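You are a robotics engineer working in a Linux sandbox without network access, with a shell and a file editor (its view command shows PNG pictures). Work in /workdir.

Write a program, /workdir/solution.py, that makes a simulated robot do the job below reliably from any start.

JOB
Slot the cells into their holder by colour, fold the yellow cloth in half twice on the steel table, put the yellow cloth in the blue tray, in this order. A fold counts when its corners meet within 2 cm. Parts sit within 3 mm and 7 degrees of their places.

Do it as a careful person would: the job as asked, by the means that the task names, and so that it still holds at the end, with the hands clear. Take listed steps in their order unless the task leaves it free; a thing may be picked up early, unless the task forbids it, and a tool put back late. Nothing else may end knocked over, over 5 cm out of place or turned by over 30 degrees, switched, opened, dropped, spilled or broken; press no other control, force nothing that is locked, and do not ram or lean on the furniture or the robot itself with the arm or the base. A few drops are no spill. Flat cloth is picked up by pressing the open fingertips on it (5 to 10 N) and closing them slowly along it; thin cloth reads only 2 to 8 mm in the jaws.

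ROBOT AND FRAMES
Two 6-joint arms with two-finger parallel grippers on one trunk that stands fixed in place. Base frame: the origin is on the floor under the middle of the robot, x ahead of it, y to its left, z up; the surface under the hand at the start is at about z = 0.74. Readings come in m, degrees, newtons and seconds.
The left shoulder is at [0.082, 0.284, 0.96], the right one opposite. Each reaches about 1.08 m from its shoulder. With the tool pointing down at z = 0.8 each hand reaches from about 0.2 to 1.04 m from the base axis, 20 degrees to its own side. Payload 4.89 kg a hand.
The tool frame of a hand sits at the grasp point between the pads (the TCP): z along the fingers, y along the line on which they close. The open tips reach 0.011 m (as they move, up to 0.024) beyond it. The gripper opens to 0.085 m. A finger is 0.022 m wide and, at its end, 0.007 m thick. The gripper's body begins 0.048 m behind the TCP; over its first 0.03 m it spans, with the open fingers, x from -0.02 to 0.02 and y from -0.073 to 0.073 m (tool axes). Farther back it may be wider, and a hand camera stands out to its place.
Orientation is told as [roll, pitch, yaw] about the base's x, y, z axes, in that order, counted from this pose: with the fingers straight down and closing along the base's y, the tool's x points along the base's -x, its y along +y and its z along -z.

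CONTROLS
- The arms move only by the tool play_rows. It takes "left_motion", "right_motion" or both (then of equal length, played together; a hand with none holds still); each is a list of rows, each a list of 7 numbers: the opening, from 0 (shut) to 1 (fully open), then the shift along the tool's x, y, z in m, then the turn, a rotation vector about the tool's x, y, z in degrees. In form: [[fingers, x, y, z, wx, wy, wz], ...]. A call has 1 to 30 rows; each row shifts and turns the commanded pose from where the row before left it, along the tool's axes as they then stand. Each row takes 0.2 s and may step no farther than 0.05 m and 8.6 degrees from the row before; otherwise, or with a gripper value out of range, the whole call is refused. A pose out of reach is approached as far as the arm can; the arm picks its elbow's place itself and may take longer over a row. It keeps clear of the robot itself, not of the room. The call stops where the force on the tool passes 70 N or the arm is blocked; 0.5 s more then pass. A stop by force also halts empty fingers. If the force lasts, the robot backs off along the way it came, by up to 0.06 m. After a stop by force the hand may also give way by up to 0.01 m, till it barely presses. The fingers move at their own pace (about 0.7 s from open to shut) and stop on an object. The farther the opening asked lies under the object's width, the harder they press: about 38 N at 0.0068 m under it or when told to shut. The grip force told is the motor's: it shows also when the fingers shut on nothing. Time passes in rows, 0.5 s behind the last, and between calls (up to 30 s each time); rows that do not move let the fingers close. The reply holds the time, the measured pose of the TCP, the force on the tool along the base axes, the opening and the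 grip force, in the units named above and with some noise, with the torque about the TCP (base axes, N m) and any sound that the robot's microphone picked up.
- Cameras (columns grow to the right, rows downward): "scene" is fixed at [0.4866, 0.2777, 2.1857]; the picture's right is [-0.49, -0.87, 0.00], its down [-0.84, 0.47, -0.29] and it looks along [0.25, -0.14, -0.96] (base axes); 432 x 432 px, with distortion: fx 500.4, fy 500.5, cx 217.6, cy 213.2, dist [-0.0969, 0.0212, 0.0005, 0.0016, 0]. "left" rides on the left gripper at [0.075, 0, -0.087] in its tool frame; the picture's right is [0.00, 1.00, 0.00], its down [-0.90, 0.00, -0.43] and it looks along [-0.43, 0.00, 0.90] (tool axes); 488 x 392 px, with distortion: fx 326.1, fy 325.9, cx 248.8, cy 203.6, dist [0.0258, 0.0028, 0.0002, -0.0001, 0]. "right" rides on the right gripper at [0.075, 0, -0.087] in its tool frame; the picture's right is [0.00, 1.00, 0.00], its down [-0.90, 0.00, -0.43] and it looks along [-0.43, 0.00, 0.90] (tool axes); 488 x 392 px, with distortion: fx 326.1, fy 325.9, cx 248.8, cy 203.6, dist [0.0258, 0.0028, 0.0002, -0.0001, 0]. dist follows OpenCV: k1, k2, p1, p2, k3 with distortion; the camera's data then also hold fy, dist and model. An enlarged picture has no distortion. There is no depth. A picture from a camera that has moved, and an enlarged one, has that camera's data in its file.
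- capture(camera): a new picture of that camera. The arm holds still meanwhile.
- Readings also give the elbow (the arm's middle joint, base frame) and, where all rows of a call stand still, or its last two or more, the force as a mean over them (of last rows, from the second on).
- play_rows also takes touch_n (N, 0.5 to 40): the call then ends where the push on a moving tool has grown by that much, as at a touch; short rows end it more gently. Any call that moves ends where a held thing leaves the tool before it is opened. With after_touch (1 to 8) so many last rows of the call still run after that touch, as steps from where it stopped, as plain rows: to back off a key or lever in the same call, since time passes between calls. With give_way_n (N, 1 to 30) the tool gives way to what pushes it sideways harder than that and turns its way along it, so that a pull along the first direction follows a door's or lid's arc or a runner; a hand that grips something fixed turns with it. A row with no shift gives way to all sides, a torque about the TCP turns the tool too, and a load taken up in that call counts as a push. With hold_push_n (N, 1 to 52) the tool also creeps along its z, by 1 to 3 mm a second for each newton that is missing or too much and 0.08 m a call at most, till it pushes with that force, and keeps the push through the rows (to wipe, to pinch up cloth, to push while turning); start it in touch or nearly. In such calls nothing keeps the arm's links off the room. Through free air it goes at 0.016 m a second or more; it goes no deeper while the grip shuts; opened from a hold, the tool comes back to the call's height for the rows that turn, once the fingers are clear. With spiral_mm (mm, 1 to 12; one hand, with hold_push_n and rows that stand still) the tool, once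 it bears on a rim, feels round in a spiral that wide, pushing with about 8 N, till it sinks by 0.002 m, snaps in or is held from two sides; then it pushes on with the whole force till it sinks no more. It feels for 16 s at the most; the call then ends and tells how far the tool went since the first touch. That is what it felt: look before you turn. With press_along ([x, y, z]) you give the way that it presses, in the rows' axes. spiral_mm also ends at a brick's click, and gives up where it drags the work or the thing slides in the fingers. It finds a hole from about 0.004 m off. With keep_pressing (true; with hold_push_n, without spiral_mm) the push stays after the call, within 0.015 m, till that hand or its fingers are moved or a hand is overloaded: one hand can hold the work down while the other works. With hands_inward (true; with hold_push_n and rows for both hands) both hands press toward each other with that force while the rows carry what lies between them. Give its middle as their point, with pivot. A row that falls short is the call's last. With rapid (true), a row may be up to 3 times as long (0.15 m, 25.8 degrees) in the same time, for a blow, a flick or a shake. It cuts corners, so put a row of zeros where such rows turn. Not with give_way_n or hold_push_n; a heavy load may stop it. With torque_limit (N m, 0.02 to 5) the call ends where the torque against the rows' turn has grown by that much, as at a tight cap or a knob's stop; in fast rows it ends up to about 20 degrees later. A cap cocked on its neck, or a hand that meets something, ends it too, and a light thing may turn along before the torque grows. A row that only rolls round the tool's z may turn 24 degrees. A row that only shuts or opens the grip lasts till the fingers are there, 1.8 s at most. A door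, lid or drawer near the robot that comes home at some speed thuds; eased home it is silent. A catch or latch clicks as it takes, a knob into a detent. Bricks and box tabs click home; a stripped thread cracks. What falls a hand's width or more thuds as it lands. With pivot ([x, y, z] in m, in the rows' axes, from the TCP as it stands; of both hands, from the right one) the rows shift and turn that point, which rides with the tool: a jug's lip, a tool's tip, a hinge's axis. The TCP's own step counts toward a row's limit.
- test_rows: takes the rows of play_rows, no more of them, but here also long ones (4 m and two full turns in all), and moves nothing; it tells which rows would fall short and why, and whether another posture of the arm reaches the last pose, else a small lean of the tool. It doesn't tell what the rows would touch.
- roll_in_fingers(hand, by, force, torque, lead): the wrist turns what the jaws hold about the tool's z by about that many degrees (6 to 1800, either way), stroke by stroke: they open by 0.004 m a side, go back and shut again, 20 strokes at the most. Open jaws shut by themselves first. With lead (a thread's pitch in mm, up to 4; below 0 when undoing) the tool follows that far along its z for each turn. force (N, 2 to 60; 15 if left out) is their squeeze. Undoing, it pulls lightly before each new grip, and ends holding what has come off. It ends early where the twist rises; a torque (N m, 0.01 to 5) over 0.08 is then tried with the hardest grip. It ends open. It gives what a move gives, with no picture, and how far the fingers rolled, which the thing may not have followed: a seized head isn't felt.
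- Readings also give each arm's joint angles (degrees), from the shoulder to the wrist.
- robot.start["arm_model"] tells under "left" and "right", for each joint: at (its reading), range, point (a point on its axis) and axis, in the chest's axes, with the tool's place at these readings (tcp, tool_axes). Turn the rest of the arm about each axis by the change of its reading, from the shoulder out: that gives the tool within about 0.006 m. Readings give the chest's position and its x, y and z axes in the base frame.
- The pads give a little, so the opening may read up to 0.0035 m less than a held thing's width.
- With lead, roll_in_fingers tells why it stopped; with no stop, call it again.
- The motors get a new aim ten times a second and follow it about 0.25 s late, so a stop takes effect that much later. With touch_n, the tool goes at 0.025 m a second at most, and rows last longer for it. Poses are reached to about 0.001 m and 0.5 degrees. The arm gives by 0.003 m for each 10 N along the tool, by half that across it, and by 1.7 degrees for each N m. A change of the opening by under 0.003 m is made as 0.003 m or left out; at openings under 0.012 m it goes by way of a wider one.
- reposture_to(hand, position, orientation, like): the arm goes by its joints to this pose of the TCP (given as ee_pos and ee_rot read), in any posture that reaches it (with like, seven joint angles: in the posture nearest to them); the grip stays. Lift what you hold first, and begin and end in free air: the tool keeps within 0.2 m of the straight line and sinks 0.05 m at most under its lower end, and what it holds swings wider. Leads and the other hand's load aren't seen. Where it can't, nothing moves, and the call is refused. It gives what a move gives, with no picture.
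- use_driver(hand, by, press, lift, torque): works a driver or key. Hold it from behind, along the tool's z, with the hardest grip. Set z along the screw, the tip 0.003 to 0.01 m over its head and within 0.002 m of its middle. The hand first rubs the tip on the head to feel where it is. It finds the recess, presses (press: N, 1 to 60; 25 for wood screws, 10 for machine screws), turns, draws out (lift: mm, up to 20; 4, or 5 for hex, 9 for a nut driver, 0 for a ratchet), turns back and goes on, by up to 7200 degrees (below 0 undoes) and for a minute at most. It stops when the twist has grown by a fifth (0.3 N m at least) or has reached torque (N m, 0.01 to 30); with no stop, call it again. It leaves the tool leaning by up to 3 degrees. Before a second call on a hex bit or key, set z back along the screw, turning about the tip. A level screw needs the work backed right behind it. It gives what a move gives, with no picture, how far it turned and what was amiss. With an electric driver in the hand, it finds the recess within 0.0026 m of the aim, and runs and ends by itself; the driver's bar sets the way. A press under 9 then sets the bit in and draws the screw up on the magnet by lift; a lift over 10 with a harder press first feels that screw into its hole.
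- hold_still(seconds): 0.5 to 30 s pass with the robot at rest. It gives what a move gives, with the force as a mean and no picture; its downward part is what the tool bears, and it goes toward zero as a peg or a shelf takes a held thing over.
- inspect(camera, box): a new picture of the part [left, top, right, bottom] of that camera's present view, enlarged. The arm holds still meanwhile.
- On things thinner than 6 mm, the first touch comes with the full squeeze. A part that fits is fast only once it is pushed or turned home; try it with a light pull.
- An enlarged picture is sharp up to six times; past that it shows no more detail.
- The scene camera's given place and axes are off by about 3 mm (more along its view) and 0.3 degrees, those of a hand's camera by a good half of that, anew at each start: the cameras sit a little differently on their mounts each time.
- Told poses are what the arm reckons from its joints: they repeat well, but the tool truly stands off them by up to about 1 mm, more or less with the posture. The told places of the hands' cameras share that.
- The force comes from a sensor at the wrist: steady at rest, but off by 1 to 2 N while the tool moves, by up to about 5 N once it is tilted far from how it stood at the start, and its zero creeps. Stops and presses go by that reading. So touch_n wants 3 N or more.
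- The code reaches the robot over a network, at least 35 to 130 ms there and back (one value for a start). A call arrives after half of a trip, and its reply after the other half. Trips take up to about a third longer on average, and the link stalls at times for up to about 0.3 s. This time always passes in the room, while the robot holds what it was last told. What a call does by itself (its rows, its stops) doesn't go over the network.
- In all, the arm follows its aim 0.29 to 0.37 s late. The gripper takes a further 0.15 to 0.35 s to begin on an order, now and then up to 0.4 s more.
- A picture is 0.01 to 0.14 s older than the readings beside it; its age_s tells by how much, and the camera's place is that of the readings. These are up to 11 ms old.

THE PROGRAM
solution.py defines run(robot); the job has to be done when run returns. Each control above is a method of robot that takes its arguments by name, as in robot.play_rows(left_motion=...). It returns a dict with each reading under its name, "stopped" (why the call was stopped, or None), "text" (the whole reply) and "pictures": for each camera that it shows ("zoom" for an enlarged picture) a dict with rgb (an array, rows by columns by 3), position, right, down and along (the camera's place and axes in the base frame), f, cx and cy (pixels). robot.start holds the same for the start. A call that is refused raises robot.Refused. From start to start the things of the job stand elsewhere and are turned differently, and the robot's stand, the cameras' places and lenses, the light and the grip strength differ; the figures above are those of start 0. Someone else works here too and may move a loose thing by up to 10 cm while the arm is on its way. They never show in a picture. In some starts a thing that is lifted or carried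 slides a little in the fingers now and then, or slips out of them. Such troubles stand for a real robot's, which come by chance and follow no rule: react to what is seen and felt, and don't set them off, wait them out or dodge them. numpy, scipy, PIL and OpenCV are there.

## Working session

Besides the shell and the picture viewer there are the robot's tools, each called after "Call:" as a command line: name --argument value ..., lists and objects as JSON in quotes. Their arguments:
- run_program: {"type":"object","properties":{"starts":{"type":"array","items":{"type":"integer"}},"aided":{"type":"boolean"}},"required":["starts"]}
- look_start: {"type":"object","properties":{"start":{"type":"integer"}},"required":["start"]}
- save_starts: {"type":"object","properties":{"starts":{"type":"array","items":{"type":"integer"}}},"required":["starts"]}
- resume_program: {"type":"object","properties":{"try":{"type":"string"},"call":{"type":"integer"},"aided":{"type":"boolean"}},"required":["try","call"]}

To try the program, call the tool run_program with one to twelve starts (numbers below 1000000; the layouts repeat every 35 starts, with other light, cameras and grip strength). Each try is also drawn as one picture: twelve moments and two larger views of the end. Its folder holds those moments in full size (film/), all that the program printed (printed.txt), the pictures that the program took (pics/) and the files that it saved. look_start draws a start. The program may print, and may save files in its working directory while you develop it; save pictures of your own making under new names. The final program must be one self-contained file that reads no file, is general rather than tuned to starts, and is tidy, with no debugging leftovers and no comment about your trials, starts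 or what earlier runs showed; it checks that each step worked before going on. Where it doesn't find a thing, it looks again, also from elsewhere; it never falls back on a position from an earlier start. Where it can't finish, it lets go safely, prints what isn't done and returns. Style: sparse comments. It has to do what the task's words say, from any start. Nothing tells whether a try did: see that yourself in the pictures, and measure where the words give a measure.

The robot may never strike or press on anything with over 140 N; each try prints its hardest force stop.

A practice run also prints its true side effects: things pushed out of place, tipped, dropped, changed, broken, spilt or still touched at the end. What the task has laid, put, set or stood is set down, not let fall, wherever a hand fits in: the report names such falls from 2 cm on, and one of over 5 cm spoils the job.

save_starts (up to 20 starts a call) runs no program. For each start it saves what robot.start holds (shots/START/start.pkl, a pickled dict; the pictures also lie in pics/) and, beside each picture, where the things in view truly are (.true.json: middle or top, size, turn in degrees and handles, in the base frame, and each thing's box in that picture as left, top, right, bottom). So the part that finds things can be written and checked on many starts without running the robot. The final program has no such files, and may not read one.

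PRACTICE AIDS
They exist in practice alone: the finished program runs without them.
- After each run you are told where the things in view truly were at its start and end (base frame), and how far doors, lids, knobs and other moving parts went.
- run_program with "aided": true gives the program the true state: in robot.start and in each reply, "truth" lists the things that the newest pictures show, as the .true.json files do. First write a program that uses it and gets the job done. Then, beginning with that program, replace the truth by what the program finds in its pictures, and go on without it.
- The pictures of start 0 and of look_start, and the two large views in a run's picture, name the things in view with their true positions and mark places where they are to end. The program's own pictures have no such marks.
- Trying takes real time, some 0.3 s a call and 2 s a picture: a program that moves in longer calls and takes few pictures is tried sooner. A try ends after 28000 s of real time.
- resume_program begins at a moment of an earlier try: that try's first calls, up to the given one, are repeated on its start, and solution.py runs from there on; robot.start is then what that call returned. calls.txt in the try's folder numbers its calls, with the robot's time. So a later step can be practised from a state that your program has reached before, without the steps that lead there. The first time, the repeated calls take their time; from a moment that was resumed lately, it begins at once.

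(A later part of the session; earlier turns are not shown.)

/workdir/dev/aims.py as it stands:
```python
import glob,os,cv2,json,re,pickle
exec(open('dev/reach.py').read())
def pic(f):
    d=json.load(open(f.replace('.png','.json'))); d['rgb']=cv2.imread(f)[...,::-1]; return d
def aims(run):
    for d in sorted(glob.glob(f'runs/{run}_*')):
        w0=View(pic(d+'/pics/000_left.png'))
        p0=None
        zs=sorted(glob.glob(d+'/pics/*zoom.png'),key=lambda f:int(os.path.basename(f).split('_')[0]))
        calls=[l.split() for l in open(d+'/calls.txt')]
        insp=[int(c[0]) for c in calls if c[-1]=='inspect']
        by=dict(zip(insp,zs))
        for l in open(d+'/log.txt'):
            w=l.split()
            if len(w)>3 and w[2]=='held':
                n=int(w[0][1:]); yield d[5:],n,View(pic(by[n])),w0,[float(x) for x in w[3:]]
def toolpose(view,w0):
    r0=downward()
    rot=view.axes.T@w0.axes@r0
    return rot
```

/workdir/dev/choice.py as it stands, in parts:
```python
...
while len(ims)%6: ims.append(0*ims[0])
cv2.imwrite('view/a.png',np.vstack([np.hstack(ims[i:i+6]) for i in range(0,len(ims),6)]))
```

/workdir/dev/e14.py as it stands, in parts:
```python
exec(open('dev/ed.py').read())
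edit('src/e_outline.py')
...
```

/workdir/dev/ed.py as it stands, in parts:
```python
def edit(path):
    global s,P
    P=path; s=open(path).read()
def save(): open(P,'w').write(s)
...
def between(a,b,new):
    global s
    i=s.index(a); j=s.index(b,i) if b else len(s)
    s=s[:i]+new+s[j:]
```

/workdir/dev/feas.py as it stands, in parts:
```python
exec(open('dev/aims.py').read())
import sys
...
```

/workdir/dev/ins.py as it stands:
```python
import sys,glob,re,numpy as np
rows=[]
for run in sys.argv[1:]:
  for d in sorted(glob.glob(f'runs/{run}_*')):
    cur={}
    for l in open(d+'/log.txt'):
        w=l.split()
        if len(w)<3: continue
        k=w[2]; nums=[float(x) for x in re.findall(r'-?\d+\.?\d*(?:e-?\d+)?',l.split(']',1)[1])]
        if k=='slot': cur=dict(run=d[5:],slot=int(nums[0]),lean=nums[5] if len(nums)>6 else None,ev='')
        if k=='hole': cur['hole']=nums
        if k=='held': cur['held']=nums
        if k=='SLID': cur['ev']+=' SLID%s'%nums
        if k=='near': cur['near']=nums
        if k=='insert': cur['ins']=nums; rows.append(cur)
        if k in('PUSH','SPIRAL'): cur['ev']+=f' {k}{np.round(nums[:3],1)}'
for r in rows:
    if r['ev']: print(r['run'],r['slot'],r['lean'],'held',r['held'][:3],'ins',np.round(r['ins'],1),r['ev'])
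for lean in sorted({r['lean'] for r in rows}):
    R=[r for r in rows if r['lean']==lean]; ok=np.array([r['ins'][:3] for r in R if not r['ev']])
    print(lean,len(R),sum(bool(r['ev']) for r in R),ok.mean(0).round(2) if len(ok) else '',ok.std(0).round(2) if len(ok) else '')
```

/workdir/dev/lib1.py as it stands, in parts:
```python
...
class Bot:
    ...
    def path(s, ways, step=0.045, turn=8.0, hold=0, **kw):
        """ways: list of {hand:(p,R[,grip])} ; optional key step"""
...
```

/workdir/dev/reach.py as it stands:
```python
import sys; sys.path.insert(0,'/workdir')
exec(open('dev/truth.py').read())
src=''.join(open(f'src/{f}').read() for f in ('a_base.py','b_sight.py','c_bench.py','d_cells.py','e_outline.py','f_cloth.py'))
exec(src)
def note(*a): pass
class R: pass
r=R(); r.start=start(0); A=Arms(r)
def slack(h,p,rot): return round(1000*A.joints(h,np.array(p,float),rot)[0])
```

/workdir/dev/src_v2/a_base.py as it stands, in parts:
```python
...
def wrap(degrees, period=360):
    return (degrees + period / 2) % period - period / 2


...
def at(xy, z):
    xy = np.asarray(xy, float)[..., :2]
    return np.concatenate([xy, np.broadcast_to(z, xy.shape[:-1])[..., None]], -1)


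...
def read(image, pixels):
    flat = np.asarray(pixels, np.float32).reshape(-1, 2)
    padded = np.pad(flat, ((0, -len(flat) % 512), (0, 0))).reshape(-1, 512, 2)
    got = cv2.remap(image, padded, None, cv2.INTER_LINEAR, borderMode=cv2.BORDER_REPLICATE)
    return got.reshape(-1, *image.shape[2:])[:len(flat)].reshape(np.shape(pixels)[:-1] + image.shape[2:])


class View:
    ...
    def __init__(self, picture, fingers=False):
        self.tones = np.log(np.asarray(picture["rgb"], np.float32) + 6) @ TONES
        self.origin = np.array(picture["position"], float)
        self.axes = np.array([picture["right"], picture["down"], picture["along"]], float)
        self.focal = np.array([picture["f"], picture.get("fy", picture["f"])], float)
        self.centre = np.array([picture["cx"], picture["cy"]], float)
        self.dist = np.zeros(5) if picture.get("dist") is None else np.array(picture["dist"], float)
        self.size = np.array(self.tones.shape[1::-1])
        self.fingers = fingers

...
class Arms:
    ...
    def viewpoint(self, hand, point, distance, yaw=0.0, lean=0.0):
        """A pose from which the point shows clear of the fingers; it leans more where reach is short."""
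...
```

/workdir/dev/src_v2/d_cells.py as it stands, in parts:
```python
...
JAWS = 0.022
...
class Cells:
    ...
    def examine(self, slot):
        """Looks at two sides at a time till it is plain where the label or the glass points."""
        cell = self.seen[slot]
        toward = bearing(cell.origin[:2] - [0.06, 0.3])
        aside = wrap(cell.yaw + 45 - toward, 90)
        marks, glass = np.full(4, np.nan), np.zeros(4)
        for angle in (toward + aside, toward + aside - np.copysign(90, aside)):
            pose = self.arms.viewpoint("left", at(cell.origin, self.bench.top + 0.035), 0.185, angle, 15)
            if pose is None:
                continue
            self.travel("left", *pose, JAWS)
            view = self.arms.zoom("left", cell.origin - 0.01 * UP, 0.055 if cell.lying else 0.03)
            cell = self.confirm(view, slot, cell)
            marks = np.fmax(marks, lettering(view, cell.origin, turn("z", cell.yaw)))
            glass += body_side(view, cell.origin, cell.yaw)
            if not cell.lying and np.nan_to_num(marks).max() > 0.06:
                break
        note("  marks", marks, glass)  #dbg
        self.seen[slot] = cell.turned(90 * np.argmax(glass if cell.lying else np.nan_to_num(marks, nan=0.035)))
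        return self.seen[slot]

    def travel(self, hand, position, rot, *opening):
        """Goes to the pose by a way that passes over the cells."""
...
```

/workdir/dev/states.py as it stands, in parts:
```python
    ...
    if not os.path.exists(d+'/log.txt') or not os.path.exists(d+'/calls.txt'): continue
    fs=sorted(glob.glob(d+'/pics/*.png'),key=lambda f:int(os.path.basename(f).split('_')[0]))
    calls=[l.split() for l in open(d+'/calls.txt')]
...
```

```bash
cd /workdir && cat > dev/at.py <<'EOF'
# at.py RUN call call ...: the pictures of these calls side by side
exec(open('dev/aims.py').read())
import sys
d='runs/'+sys.argv[1]
fs=sorted(glob.glob(d+'/pics/*.png'),key=lambda f:int(os.path.basename(f).split('_')[0]))
calls=[l.split() for l in open(d+'/calls.txt')]
caps=[int(c[0]) for c in calls if c[-1] in('inspect','capture')]
by=dict(zip(caps,[f for f in fs if not os.path.basename(f).startswith('000')]))
ims=[]
for a in sys.argv[2:]:
    rng=[c for c in caps if int(a.split('-')[0])<=c<=int(a.split('-')[-1])]
    for c in rng:
        p=pic(by[c]); im=cv2.resize(cv2.imread(by[c]),(465,374)); cv2.putText(im,f"{c} {os.path.basename(by[c])}",(3,13),0,0.45,(0,255,0),1); ims.append(im)
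        print(c,by[c],np.round(p['position'],3),np.round(p['along'],2))
while len(ims)%4: ims.append(0*ims[0])
cv2.imwrite('view/a.png',np.vstack([np.hstack(ims[i:i+4]) for i in range(0,len(ims),4)]))
EOF
python3 dev/at.py 046_start17 32 34 36 91 180 182 184 93; grep -h "marks" runs/04[246]*/log.txt | awk '{n=gsub(/nan/,"nan"); m=0; for(i=4;i<=7;i++){x=$i; gsub(/[\[\]]/,"",x); if(x+0>0.06 && x!="nan") m=1}; print n, m}' | sort | uniq -c
```

```text
32 runs/046_start17/pics/039_zoom.png [0.573 0.372 0.936] [ 0.54 -0.35 -0.76]
34 runs/046_start17/pics/041_zoom.png [0.602 0.245 0.934] [ 0.36  0.54 -0.76]
36 runs/046_start17/pics/044_zoom.png [0.724 0.311 0.946] [-0.43  0.07 -0.9 ]
91 runs/046_start17/pics/109_zoom.png [0.576 0.238 0.935] [ 0.35 -0.55 -0.76]
180 runs/046_start17/pics/209_zoom.png [0.654 0.332 0.935] [ 0.59  0.27 -0.76]
182 runs/046_start17/pics/211_zoom.png [0.699 0.454 0.935] [ 0.28 -0.59 -0.76]
184 runs/046_start17/pics/213_zoom.png [0.774 0.302 0.946] [-0.2   0.38 -0.9 ]
93 runs/046_start17/pics/111_zoom.png [0.548 0.11  0.935] [ 0.55  0.34 -0.76]
    104 1 0
     75 1 1
     19 2 0
    214 2 1
```

View /workdir/view/a.png

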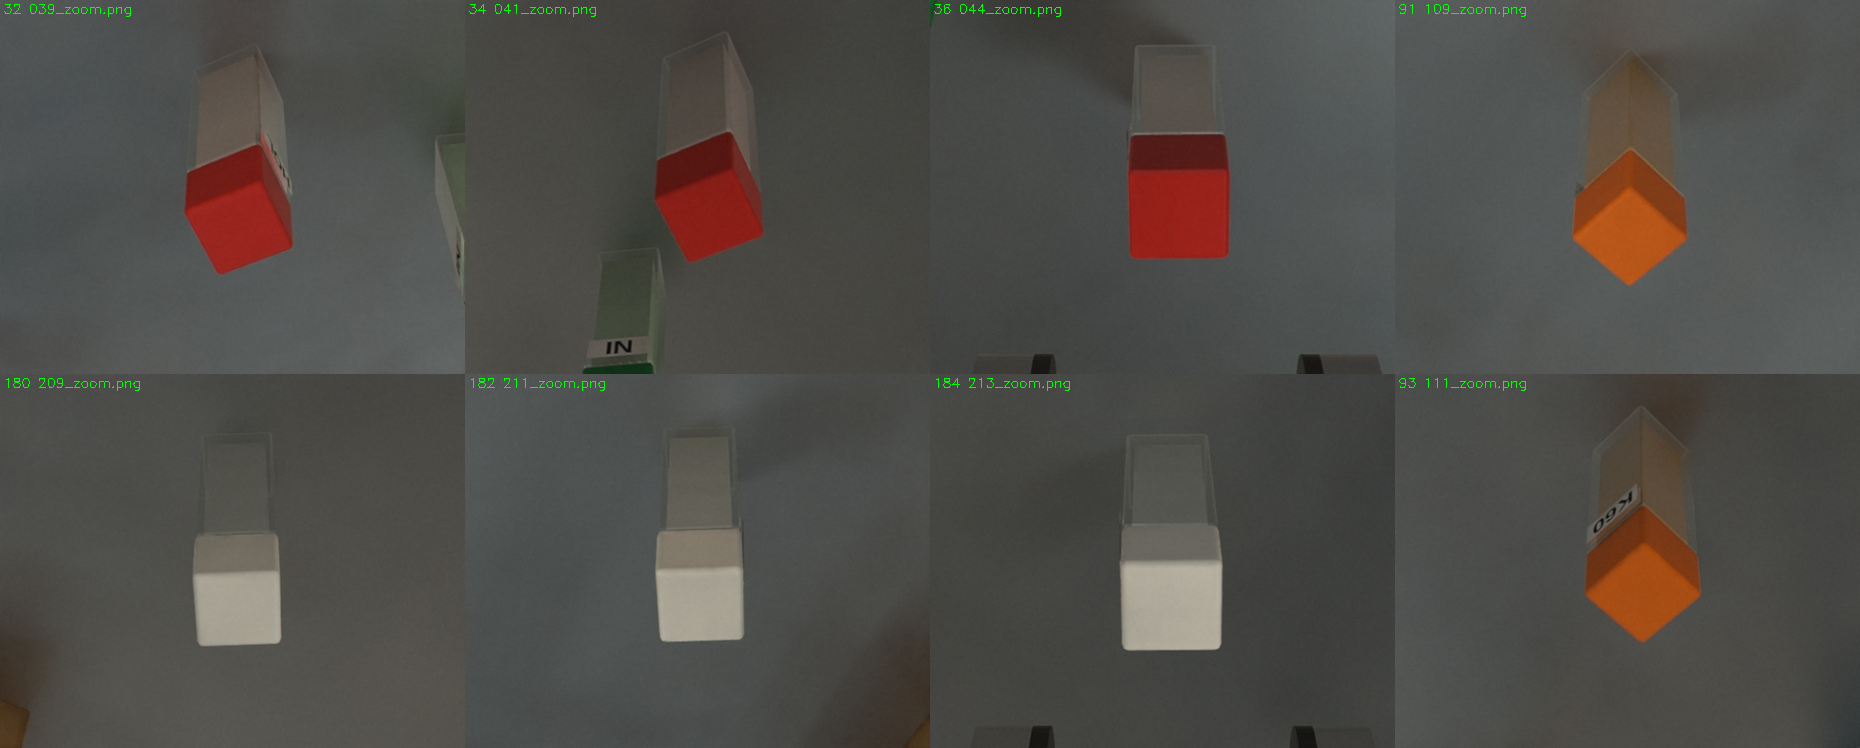

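```bash
cd /workdir && cat > dev/e15.py <<'EOF'
exec(open('dev/ed.py').read())
edit('src/d_cells.py')
between('''        aside = wrap(cell.yaw + 45 - toward, 90)''','''            self.travel("left", *pose, JAWS)''','''        marks, glass = np.full(4, np.nan), np.zeros(4)
        for _ in range(4):
            unseen, point = np.isnan(marks), at(cell.origin, self.bench.top + 0.035)
            angles = cell.yaw + 45 + 90 * np.flatnonzero(unseen | np.roll(unseen, -1))
            poses = (self.arms.viewpoint("left", point, 0.185, angle, 15)
                     for angle in sorted(angles, key=lambda angle: abs(wrap(angle - toward))))
            pose = next(filter(None, poses), None)
            if pose is None or unseen.sum() < 2:
                break
''')
save()
EOF
python3 dev/e15.py; python3 dev/ins.py 046 | cut -c1-220; python3 dev/rect.py 046_start0
```

```text
046_start0 0 10.0 held [-0.0006, 0.001, 0.0] ins [ 0.3  0.2 -2.5  0.9 -0.3 -0.6]  PUSH[ -0.2   0.2 -18.4]
046_start0 4 15.0 held [-0.0004, 0.0013, 0.0] ins [ 0.3 -0.3 -3.6  1.3 -0.1 -0.4]  PUSH[ -0.   -0.4 -19.3]
046_start13 3 0.0 held [0.001, 0.0011, 0.0] ins [ 0.8  0.2 -2.2  0.4  0.  -0.7]  PUSH[ -0.1   0.1 -18.2]
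046_start15 3 0.0 held [0.0018, -0.001, 0.0] ins [-0.1  0.8 -0.1  0.2 -0.2 -0.8]  PUSH[  0.2   0.6 -16.2]
046_start17 1 0.0 held [0.0005, 0.0016, 0.0] ins [ 0.6  0.6 -2.3 -0.8  0.  -0.7]  PUSH[ -0.4   0.2 -18. ]
046_start17 4 0.0 held [0.0006, 0.0003, 0.0] ins [ 0.4 -0.4 -2.   0.2  0.5 -0.3]  PUSH[  0.5  -0.3 -18. ]
046_start17 5 0.0 held [0.0007, 0.0005, 0.0] ins [ 0.6 -0.1 -0.9 -0.5  0.5  0.1]  PUSH[ -0.3  -0.2 -17.7]
046_start17 6 0.0 held [0.0006, 0.0024, 0.0] ins [-0.4 -0.5 -0.2 -0.2  0.2  0.3]  PUSH[-0.4 -0.5 -0.3] SPIRAL[  2.1   1.  -18.3]
046_start17 7 0.0 held [0.0007, 0.0011, 0.0] ins [ 0.4 -0.2 -1.3 -0.1  0.4 -0.3]  PUSH[ -0.3  -0.6 -18.3]
046_start17 8 0.0 held [0.0007, 0.0016, 0.0] ins [ 1.1 -0.2 -2.6  0.5  0.3 -0.5]  PUSH[  0.7  -0.3 -18.1]
046_start17 0 0.0 held [0.0006, 0.0007, 0.0] ins [0.1 0.2 0.1 0.4 0.4 0.3]  PUSH[ 0.5 -0.2  0.1] SPIRAL[  1.   -0.2 -17.9]
046_start23 0 0.0 held [-0.0015, 0.0015, 0.0] ins [ 0.5 -0.1 -2.2  0.4  0.5 -0.9]  PUSH[  0.5  -0.4 -18. ]
046_start23 1 0.0 held [-0.0016, 0.0006, 0.0] ins [ 0.4 -0.  -2.2  0.9  0.1 -0.9]  PUSH[  0.8   0.1 -18.1]
046_start23 3 0.0 held [-0.0009, 0.0013, 0.0] ins [ 0.3  1.1 -1.3  1.3  0.3  1.1]  PUSH[  0.6   1.  -17.9]
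046_start23 5 0.0 held [-0.0014, 0.0005, 0.0] ins [ 0.4 -0.  -1.4  0.9  0.2 -0.3]  PUSH[  0.6  -0.2 -18.4]
046_start23 6 0.0 held [-0.0014, 0.0011, 0.0] ins [ 0.7 -0.4 -2.2  0.9 -0.1 -0.1]  PUSH[  0.4  -0.4 -18.1]
046_start23 7 0.0 held [-0.0012, 0.0009, 0.0] ins [ 0.3  0.1 -1.9  0.6  0.  -0.6]  PUSH[  0.   -0.2 -18.2]
046_start5 1 0.0 held [-0.0017, -0.0004, 0.0] ins [ 0.4  0.3 -0.   0.1  0.1 -0.8]  PUSH[  0.3   0.1 -16.5]
046_start5 4 0.0 held [-0.0014, -0.0014, 0.0] ins [-0.2 -0.1 -1.2  0.6 -0.2 -1.1]  PUSH[ -0.3  -0.2 -16.6]
0.0 105 17 [  0.12   0.02 -17.89] [0.37 0.31 0.37]
5.0 5 0 [  0.18   0.15 -18.02] [0.11 0.19 0.12]
10.0 8 1 [ -0.02   0.09 -18.09] [0.39 0.19 0.16]
15.0 2 1 [  0.1   -0.07 -18.09] [0. 0. 0.]
```

View /workdir/view/a.png

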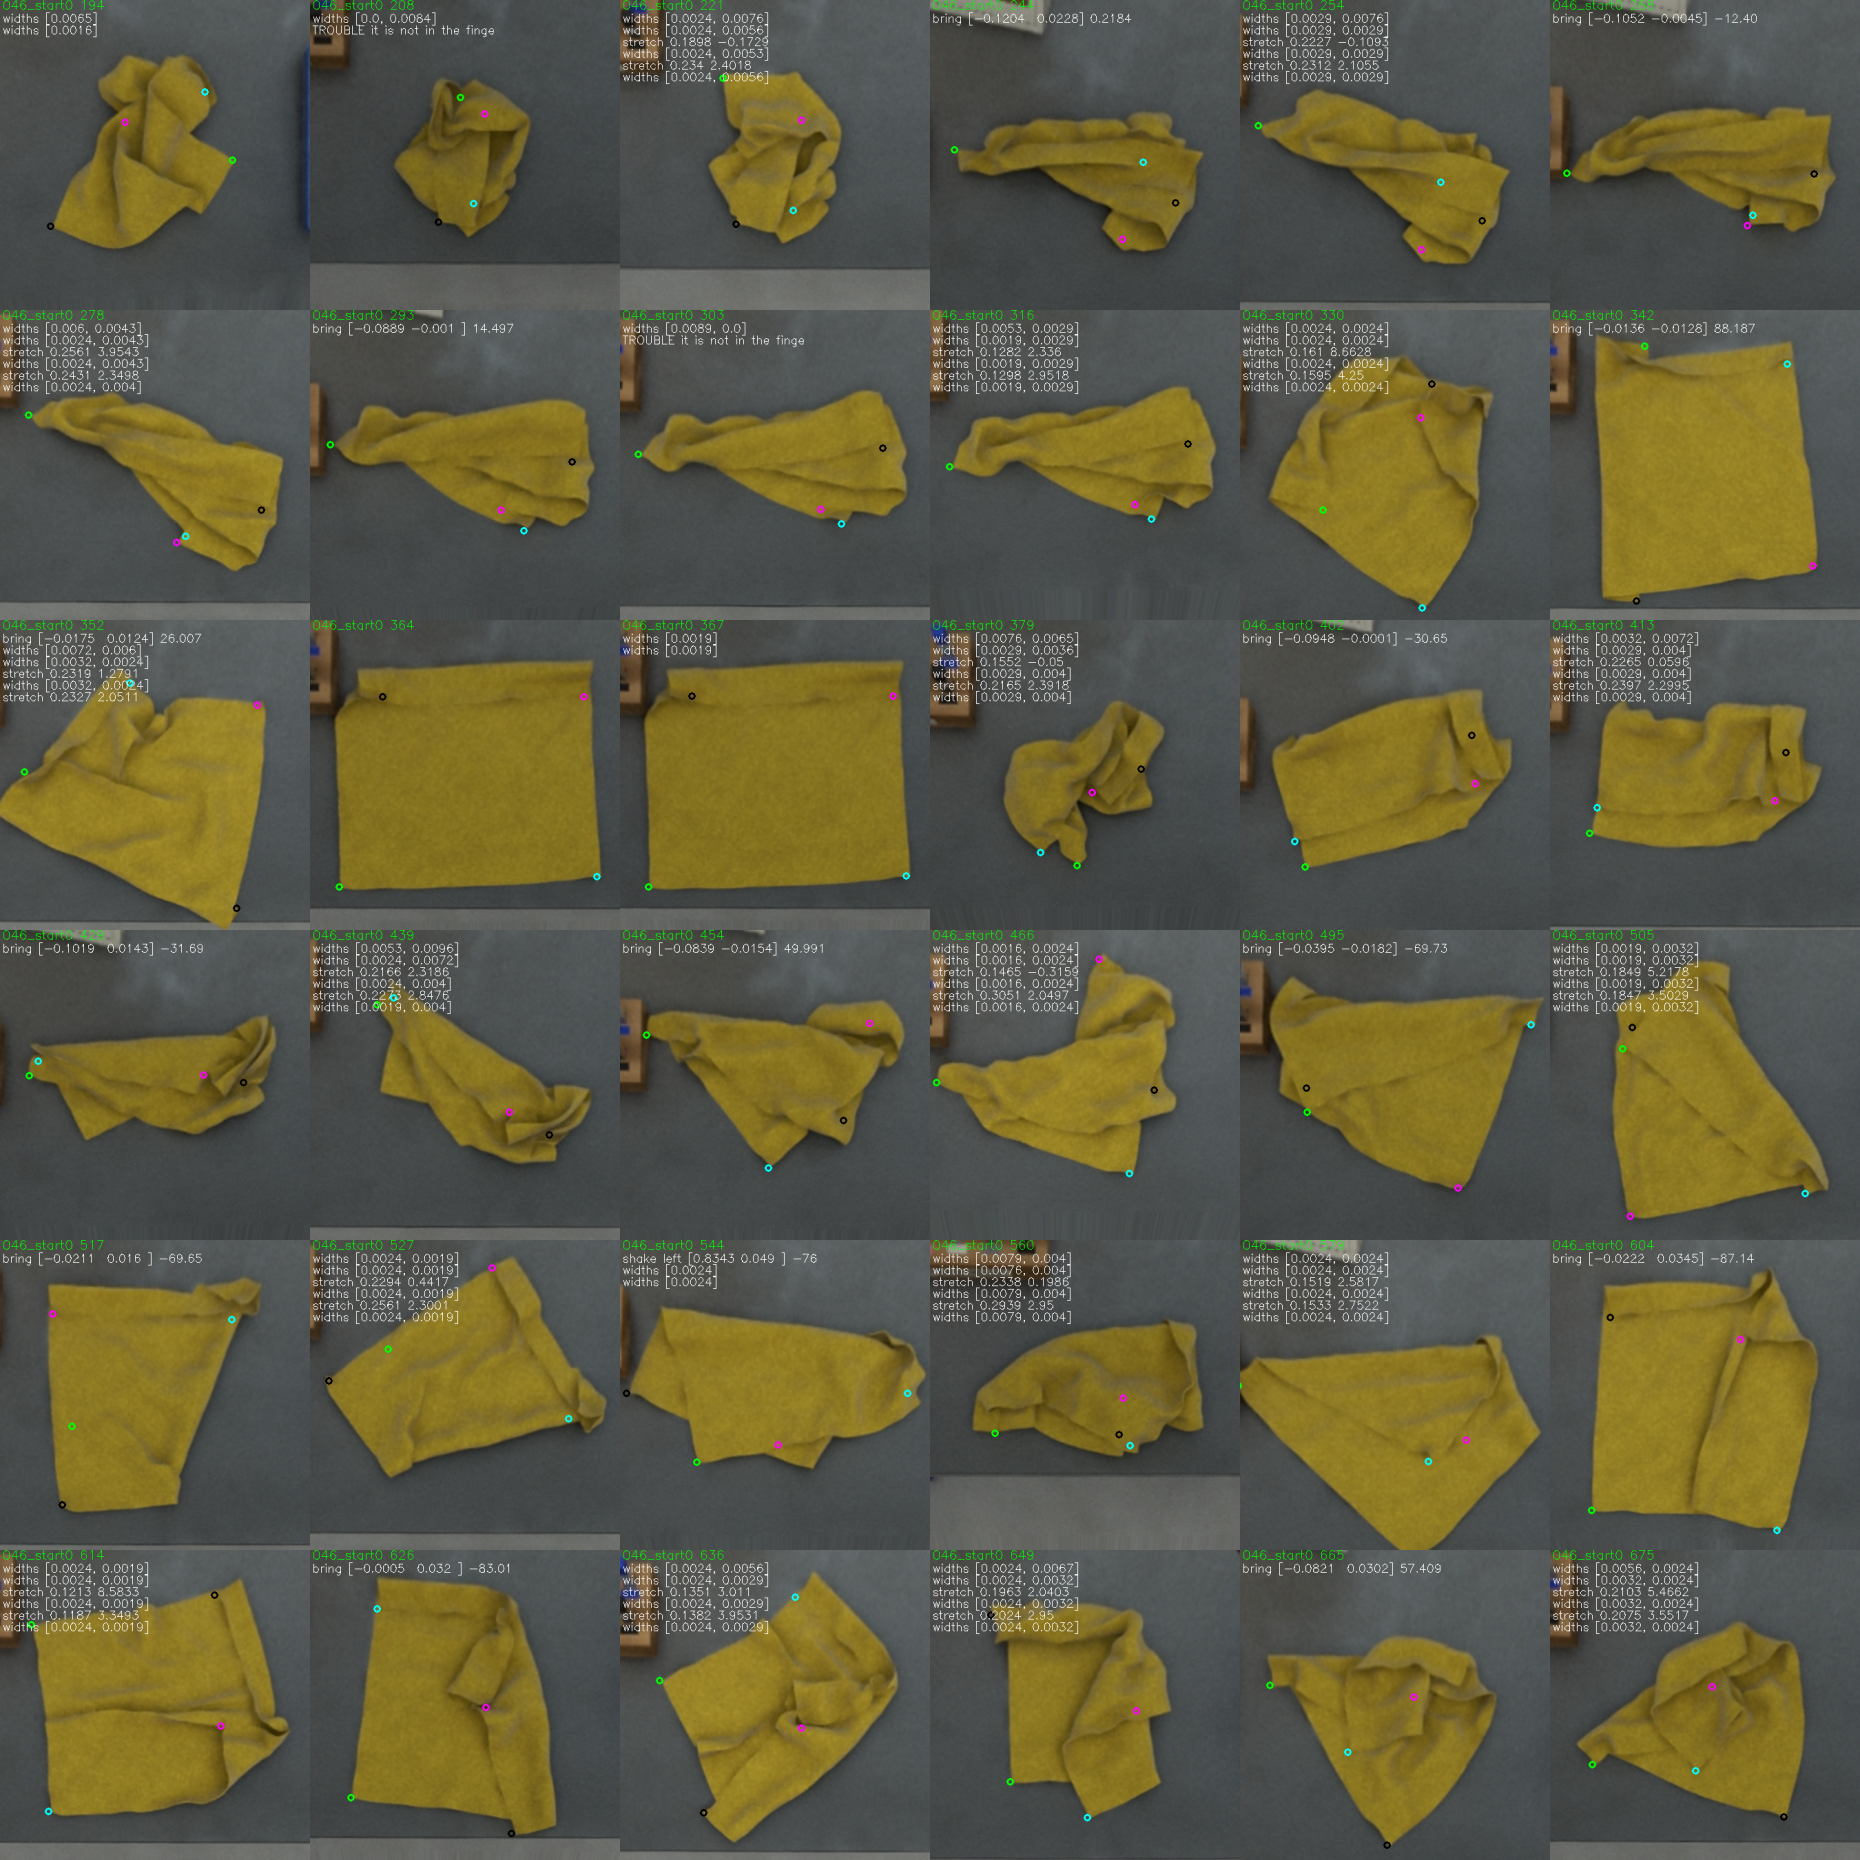

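```bash
cd /workdir && cat > dev/tail.py <<'EOF'
import sys,re
for r in sys.argv[1:]:
    L=re.split(r'(?=\[\d+ \d+\] )',open(f'runs/{r}/log.txt').read().replace('\n',''))
    k=[i for i,l in enumerate(L) if '] first' in l]
    print('==',r)
    for l in L[k[-1]-2:]:
        if 'halfway' in l and 0: continue
        print(re.sub(r' +',' ',l)[:210])
EOF
python3 dev/tail.py 046_start33 046_start0 046_start17 046_start13
```

```text
== 046_start33
[432 941] look [ 0.1728 -0.0021] [0.284 0.3177] 0.0224 0.9594 TRUE [[36,-157,1],[287,-151,5],[285,156,11],[35,154,1]]
[432 941] halfway 0.3074 [0.0025, 0.0023, 0.0023] [0.031, -0.029] 0.8724
[432 941] first {'left': (array([0.8086, 0.1373]), -90.41461219487448), 'right': (array([ 0.8076, -0.1422]), 89.58538780512552)}
[434 946] agreed 0.9167
[436 960] widths [0.0024, 0.0053]
[437 961] widths [0.0024, 0.0024]
[438 965] widths [0.0024, 0.0024]
[439 968] widths [0.0024, 0.0024]
[443 978] look [ 0.115 -0.0025] [0.1584 0.322 ] -0.4359 0.9721 TRUE [[40,-155,2],[44,-155,1],[45,157,2],[39,155,3]]
[443 978] ends [[0.194 0.1563] [0.0381 0.1544]] -90.3595 [0.3182 0.3139]
[443 978] slide right [ 0.7342 -0.0026] -45.1797 [0.7521061695422995, 0.0] 90.3595
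[451 993] look [0.1344 0.0014] [0.3125 0.1584] -0.2348 0.9598 TRUE [[286,-74,2],[286,-69,1],[-19,-68,-15],[-18,-74,-11]]
[451 993] ends [[-0.0318 0.081 ] [-0.0292 -0.0755]] -0.4637 [0.3182 0.3139]
[451 993] slide right [0.7466 0.0015] -0.2318 [0.7521061695422995, 0.0] 0.9273
[459 1006] look [0.1357 0.0002] [0.3152 0.1587] 0.2359 0.9648 TRUE [[290,-73,2],[290,-69,1],[-19,-71,-8],[-16,-76,-4]]
[459 1006] ends [[-0.0303 0.0793] [-0.0249 -0.0778]] -0.0125 [0.3182 0.3139]
[459 1006] fold 0.0008 [0.0303 0.0249]
[462 1016] under [array([-1.4, 1.3, -0.7]), array([-2.2, 0.9, -0.7])]
[463 1018] widths [0.0028, 0.0028]
[464 1023] widths [0.0024, 0.0024]
[466 1032] widths [0.0024, 0.0024]
[468 1032] corners [[ 0.0383 0.0801] [ 0.0385 -0.0754]] -1.9209 0.066 0.0014 TRUE [[37,-75,2],[40,-72,5],[93,-70,72],[94,-73,72]]
[471 1034] corners [[ 0.0395 0.0805] [ 0.0384 -0.0757]] -2.3445 0.0665 0.0012 TRUE [[37,-75,2],[40,-72,5],[74,-69,53],[75,-72,52]]
[473 1036] down TRUE [[33,-74,2],[35,-71,5],[57,-70,36],[58,-73,36]]
[475 1039] opened TRUE [[33,-74,2],[35,-71,6],[37,-69,8],[38,-73,9]]
[479 1047] look [ 0.1098 -0.0012] [0.1572 0.1611] -1.8601 0.9716 TRUE [[33,-74,2],[35,-71,6],[37,-69,8],[38,-73,9]]
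[479 1047] ends [[ 0.1854 -0.0832] [ 0.1896 0.0752]] 177.7423 [0.1558 0.1555]
[479 1047] slide right [ 0.7288 -0.0009] 88.8711 [0.6719282753266346, 0.0] -177.7423
[488 1069] look [ 0.0503 -0.0049] [0.1525 0.1619] -1.2983 0.959 TRUE [[131,74,2],[129,71,6],[127,69,7],[125,73,9]]
[488 1069] ends [[-0.0279 0.0789] [-0.0313 -0.0802]] -2.8066 [0.1558 0.1555]
[491 1077] under [array([-1.9, 0.7, 0. ])]
[492 1080] widths [0.0084]
[493 1083] widths [0.0066]
[495 1087] tray (array([ 0.836, -0.353]), 0.0) (array([ 0.835, -0.353]), 0.0) TRUE [[93,-367,202],[100,-355,199],[102,-346,198],[118,-341,199]]
[497 1095] widths [0.0035]
[498 1095] down TRUE [[130,-285,5],[138,-278,10],[150,-272,8],[159,-272,8]]
[503 1103] look [ 0.2142 -0.3555] [0.1726 0.161 ] 0.0 0.9193 TRUE [[130,-285,5],[138,-278,10],[150,-273,8],[159,-272,8]]
[503 1103] settle 0.089
[504 1103] END TRUE [[130,-285,5],[138,-278,10],[150,-273,8],[159,-272,8]]
== 046_start0
[757 1730] look [ 0.178 -0.0242] [0.2871 0.3165] -1.7065 0.962 TRUE [[290,-181,4],[290,129,3],[42,138,12],[39,-174,8]]
[757 1730] halfway 0.3125 [0.0045, 0.0014, 0.0009] [-0.035, 0.011] 0.8809
[757 1730] first {'left': (array([0.8672, 0.1139]), -90.47881670675557), 'right': (array([ 0.8644, -0.1648]), 89.52118329324443)}
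[759 1734] agreed 0.9262
[761 1743] widths [0.0024, 0.0024]
[762 1745] widths [0.0024, 0.0019]
[763 1749] widths [0.0024, 0.0019]
[764 1752] widths [0.0024, 0.0024]
[768 1764] look [ 0.1187 -0.0238] [0.1595 0.322 ] 0.4314 0.9686 TRUE [[48,-181,1],[43,132,1],[39,135,11],[44,-174,10]]
[768 1764] ends [[0.1962 0.1332] [0.0388 0.1342]] -89.4326 [0.3161 0.3194]
[768 1764] slide right [ 0.7893 -0.0252] -44.7163 [0.8040680420489257, -0.03619419017732245] 89.4326
[776 1780] look [ 0.1327 -0.0385] [0.3131 0.1589] -0.5961 0.9707 TRUE [[286,-110,1],[-16,-106,-17],[-26,-113,-8],[279,-113,11]]
[776 1780] ends [[-0.0271 0.0413] [-0.0337 -0.1151]] -0.4761 [0.3161 0.3194]
[776 1780] slide right [ 0.7987 -0.0382] -0.238 [0.8040680420489257, -0.03619419017732245] 0.9521
[784 1792] look [ 0.1345 -0.0377] [0.3153 0.159 ] -0.0067 0.9713 TRUE [[287,-110,1],[-15,-107,-13],[-24,-114,0],[281,-113,11]]
[784 1792] ends [[-0.0244 0.0418] [-0.0332 -0.1151]] -0.2075 [0.3161 0.3194]
[784 1792] fold -0.0367 [0.0244 0.0332]
[787 1802] under [array([ 2.1, -0.2, 1.9]), array([3.1, 2.1, 1.8])]
[788 1805] widths [0.0024, 0.0024]
[789 1808] widths [0.0024, 0.0024]
[791 1817] widths [0.0024, 0.0024]
[793 1817] corners [[ 0.0575 0.0139] [ 0.0595 -0.1301]] 4.2659 0.0873 -0.0587 TRUE [[56,-129,7],[93,-107,73],[93,-112,77],[58,-131,1]]
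[796 1819] corners [[ 0.0586 0.0153] [ 0.059 -0.1293]] 3.5969 0.0876 -0.058 TRUE [[56,-129,8],[102,-130,53],[102,-134,57],[58,-131,1]]
[798 1821] down TRUE [[55,-129,7],[85,-129,36],[85,-134,41],[58,-132,1]]
[800 1824] opened TRUE [[54,-134,6],[67,-135,4],[68,-139,11],[58,-136,1]]
[804 1832] look [ 0.1143 -0.05 ] [0.1612 0.1638] 13.7623 0.9601 TRUE [[55,-134,6],[67,-135,4],[68,-139,11],[58,-136,1]]
[804 1832] ends [[ 0.2112 -0.1085] [ 0.1724 0.0469]] -166.4278 [0.1624 0.1556]
[804 1832] slide right [ 0.7847 -0.0494] -83.2139 [0.7247228726472283, 0.0] 166.4278
[813 1854] look [ 0.0543 -0.003 ] [0.1614 0.1624] 1.3205 0.9644 TRUE [[132,72,6],[119,76,4],[119,80,11],[129,75,1]]
[813 1854] ends [[-0.029 0.075 ] [-0.0205 -0.0861]] 1.6608 [0.1624 0.1556]
[816 1862] under [array([3.2, 2.4, 1.3])]
[817 1865] widths [0.004]
[818 1868] widths [0.0036]
[820 1872] tray (array([ 0.889, -0.403]), 0.0) (array([ 0.887, -0.403]), 0.0) TRUE [[105,-414,196],[101,-422,204],[86,-400,207],[112,-433,197]]
[822 1880] widths [0.0036]
[823 1880] down TRUE [[150,-331,12],[154,-350,8],[135,-335,17],[142,-336,5]]
[828 1887] look [ 0.2156 -0.4148] [0.1633 0.1621] -1.1699 0.9367 TRUE [[150,-331,12],[154,-350,8],[135,-336,16],[142,-336,5]]
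[828 1887] settle 0.093
[829 1887] END TRUE [[150,-331,12],[154,-350,8],[135,-336,16],[142,-336,5]]
== 046_start17
[823 1684] look [ 0.1728 -0.0292] [0.2822 0.3136] 1.1178 0.9681 TRUE [[288,130,12],[289,-181,3],[38,-188,3],[40,118,11]]
[823 1684] halfway 0.3038 [0.002, 0.0015, 0.0011] [0.034, -0.026] 0.8635
[823 1684] first {'left': (array([0.7609, 0.1092]), -89.64170759794975), 'right': (array([ 0.7609, -0.168 ]), 90.35829240205025)}
[825 1688] agreed 0.9333
[827 1696] widths [0.0026, 0.0026]
[828 1698] widths [0.0026, 0.0026]
[829 1702] widths [0.0026, 0.0026]
[830 1705] widths [0.0026, 0.0026]
[834 1716] look [ 0.1158 -0.0308] [0.1575 0.318 ] -0.2034 0.9772 TRUE [[45,128,1],[43,-186,1],[41,-187,4],[46,118,14]]
[834 1716] ends [[0.1938 0.1266] [0.0389 0.1267]] -90.2294 [0.3151 0.3141]
[834 1716] slide right [ 0.685 -0.0306] -45.1147 [0.701580885032022, -0.039048901405853154] 90.2294
[842 1732] look [ 0.1314 -0.0389] [0.3126 0.1574] -8.4321 0.9588 TRUE [[-28,-89,-17],[275,-135,1],[276,-137,4],[-26,-88,1]]
[842 1732] ends [[-0.0149 0.0605] [-0.0387 -0.0906]] -8.533 [0.3151 0.3141]
[842 1732] slide right [ 0.698 -0.0384] -4.2665 [0.701580885032022, -0.039048901405853154] 9.533
[850 1744] look [ 0.1322 -0.0406] [0.31 0.1571] -5.194 0.9686 TRUE [[-26,-99,-9],[281,-129,1],[282,-131,4],[-20,-99,7]]
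[850 1744] ends [[-0.0203 0.0506] [-0.0357 -0.1021]] -5.161 [0.3151 0.3141]
[850 1744] slide right [ 0.698 -0.0399] -2.5805 [0.701580885032022, -0.039048901405853154] 7.161
[858 1755] look [ 0.1349 -0.0411] [0.3116 0.1577] -3.1786 0.9662 TRUE [[-21,-106,-3],[286,-125,1],[287,-127,4],[-12,-107,12]]
[858 1755] ends [[-0.0198 0.0444] [-0.0311 -0.1084]] -3.1436 [0.3151 0.3141]
[858 1755] slide right [ 0.7009 -0.0406] -1.5718 [0.701580885032022, -0.039048901405853154] 6.1436
[866 1766] look [ 0.1357 -0.0404] [0.3115 0.1574] -2.6323 0.9677 TRUE [[-20,-107,-3],[288,-122,1],[289,-124,4],[-11,-108,12]]
[866 1766] TROUBLE it does not slide into place
[871 1775] look [ 0.135 -0.0406] [0.3121 0.1572] -2.5911 0.971 TRUE [[-20,-107,-3],[288,-122,1],[289,-124,4],[-11,-108,12]]
[871 1775] ends [[-0.0201 0.0431] [-0.03 -0.1096]] -2.5287 [0.315]
[871 1775] fold -0.0333 [0.0201 0.03 ]
[874 1783] under [array([0. , 2. , 1.3]), array([ 0.7, 0.7, -0.8])]
[875 1786] widths [0.0029, 0.0029]
[876 1789] widths [0.0029, 0.0029]
[878 1797] widths [0.0029, 0.0029]
[880 1797] corners [[ 0.0324 0.0296] [ 0.0432 -0.124 ]] 7.7184 0.0629 -0.0464 TRUE [[93,-107,73],[43,-125,6],[39,-124,1],[96,-111,68]]
[883 1799] corners [[ 0.0331 0.0291] [ 0.0432 -0.1252]] 7.4237 0.0632 -0.0474 TRUE [[84,-121,53],[43,-125,7],[39,-124,1],[87,-124,48]]
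[885 1801] down TRUE [[66,-122,37],[43,-128,8],[39,-127,1],[70,-124,32]]
[887 1804] opened TRUE [[47,-125,9],[43,-128,7],[39,-127,1],[57,-124,18]]
[891 1812] look [ 0.1067 -0.0425] [0.1564 0.1596] 6.2059 0.9739 TRUE [[47,-125,9],[43,-128,7],[39,-127,1],[57,-124,18]]
[891 1812] ends [[ 0.1925 -0.1115] [ 0.1752 0.0431]] -173.4366 [0.1561 0.1541]
[891 1812] slide right [ 0.6761 -0.0431] -86.7183 [0.6218468796450116, 0.0] 173.4366
[900 1834] look [0.0507 0.0002] [0.1507 0.1575] 0.4375 0.9696 TRUE [[120,78,7],[125,80,7],[128,79,1],[110,78,18]]
[900 1834] ends [[-0.0304 0.0772] [-0.0288 -0.0789]] 0.9135 [0.1561 0.1541]
[903 1842] under [array([ 0.3, 0.7, -0.3])]
[904 1844] widths [0.0125]
[905 1847] widths [0.0128]
[907 1851] tray (array([ 0.786, -0.401]), 0.0) (array([ 0.787, -0.4 ]), 0.0) TRUE [[128,-363,200],[129,-380,184],[115,-394,184],[131,-356,211]]
[909 1859] widths [0.0125]
[910 1859] down TRUE [[146,-320,9],[158,-305,15],[152,-309,6],[144,-330,20]]
[915 1866] look [ 0.2169 -0.3908] [0.1623 0.1632] -4.3642 0.9467 TRUE [[145,-320,9],[158,-304,14],[152,-309,6],[144,-330,19]]
[915 1866] settle 0.096
[916 1866] END TRUE [[145,-320,9],[158,-304,14],[152,-309,6],[144,-330,19]]
== 046_start13
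[482 984] look [ 0.1757 -0.0344] [0.2826 0.3189] 0.8072 0.9624 TRUE [[274,120,6],[272,-178,3],[42,-195,1],[34,119,1]]
[482 984] halfway 0.3106 [0.0027, 0.0013, 0.0011] [0.0, -0.009] 0.874
[482 984] first {'left': (array([0.8099, 0.1049]), -88.82892492256349), 'right': (array([ 0.8164, -0.174 ]), 91.17107507743651)}
[484 988] agreed 0.9252
[486 1002] widths [0.0022, 0.0022]
[487 1004] widths [0.0022, 0.0022]
[488 1007] widths [0.0022, 0.0022]
[489 1010] widths [0.0022, 0.0022]
[493 1020] look [ 0.1175 -0.0263] [0.161 0.324] 0.0 0.9647 TRUE [[43,132,4],[43,-183,1],[41,-185,3],[37,128,4]]
[493 1020] ends [[0.1963 0.1331] [0.038 0.1307]] -90.0454 [0.3198 0.3151]
[493 1020] slide right [ 0.7367 -0.0268] -45.0227 [0.7534359126048349, -0.03828259734374978] 90.0454
[501 1036] look [ 0.1369 -0.0395] [0.316 0.1601] -0.6849 0.9602 TRUE [[-24,-108,-12],[285,-116,1],[288,-117,3],[-20,-116,-8]]
[501 1036] ends [[-0.0261 0.0419] [-0.0289 -0.1158]] -0.9056 [0.3198 0.3151]
[501 1036] fold -0.037 [0.0261 0.0289]
[504 1044] under [array([-2.4, 0.3, -2.1]), array([ 0.7, 1.5, -0.1])]
[505 1046] widths [0.0022, 0.0022]
[506 1050] widths [0.0022, 0.0022]
[508 1058] widths [0.0022, 0.0022]
[510 1058] corners [[ 0.0328 0.0428] [ 0.0372 -0.1142]] 2.6333 0.0626 -0.0359 TRUE [[90,-107,79],[39,-112,11],[34,-115,2],[92,-112,77]]
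[513 1060] corners [[ 0.0333 0.0424] [ 0.0375 -0.1143]] 2.5758 0.0629 -0.0362 TRUE [[72,-106,60],[39,-112,11],[34,-115,2],[74,-110,58]]
[515 1062] down TRUE [[56,-106,43],[36,-112,14],[31,-116,3],[58,-111,41]]
[517 1065] opened TRUE [[29,-107,22],[24,-113,8],[26,-115,2],[31,-112,22]]
[521 1073] look [ 0.1031 -0.0369] [0.1591 0.162 ] -0.5127 0.9728 TRUE [[23,-108,8],[25,-113,8],[26,-115,2],[29,-113,9]]
[521 1073] ends [[ 0.1812 -0.1185] [ 0.181 0.0422]] 179.2724 [0.1574 0.1553]
[521 1073] slide right [ 0.7226 -0.0371] 89.6362 [0.6728787898288046, 0.0] -179.2724
[530 1096] look [ 0.0524 -0.0041] [0.1605 0.1629] -3.0693 0.958 TRUE [[136,66,8],[134,71,8],[133,73,2],[130,71,9]]
[530 1096] ends [[-0.0212 0.0824] [-0.0282 -0.0799]] -3.449 [0.1574 0.1553]
[530 1096] slide right [ 0.673 -0.0034] -1.7245 [0.6728787898288046, 0.0] 4.449
[538 1106] look [ 0.0523 -0.0023] [0.1589 0.1624] 0.4383 0.9661 TRUE [[131,74,8],[129,79,8],[128,81,2],[125,78,8]]
[538 1106] ends [[-0.0278 0.0787] [-0.0239 -0.0839]] 0.4927 [0.1574 0.1553]
[541 1114] under [array([ 1.1, 1. , -0.5])]
[542 1117] widths [0.0044]
[543 1120] widths [0.0041]
[545 1124] tray (array([ 0.84 , -0.401]), 0.0) (array([ 0.838, -0.401]), 0.0) TRUE [[99,-406,197],[95,-415,201],[101,-423,205],[96,-388,204]]
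[547 1131] widths [0.0037]
[548 1131] down TRUE [[142,-329,12],[144,-331,10],[155,-340,5],[140,-331,12]]
[553 1140] look [ 0.2205 -0.407 ] [0.1572 0.1622] 1.4746 0.9645 TRUE [[141,-329,13],[143,-331,10],[155,-340,5],[140,-331,13]]
[553 1140] settle 0.087
[554 1140] END TRUE [[141,-329,13],[143,-331,10],[155,-340,5],[140,-331,13]]
```

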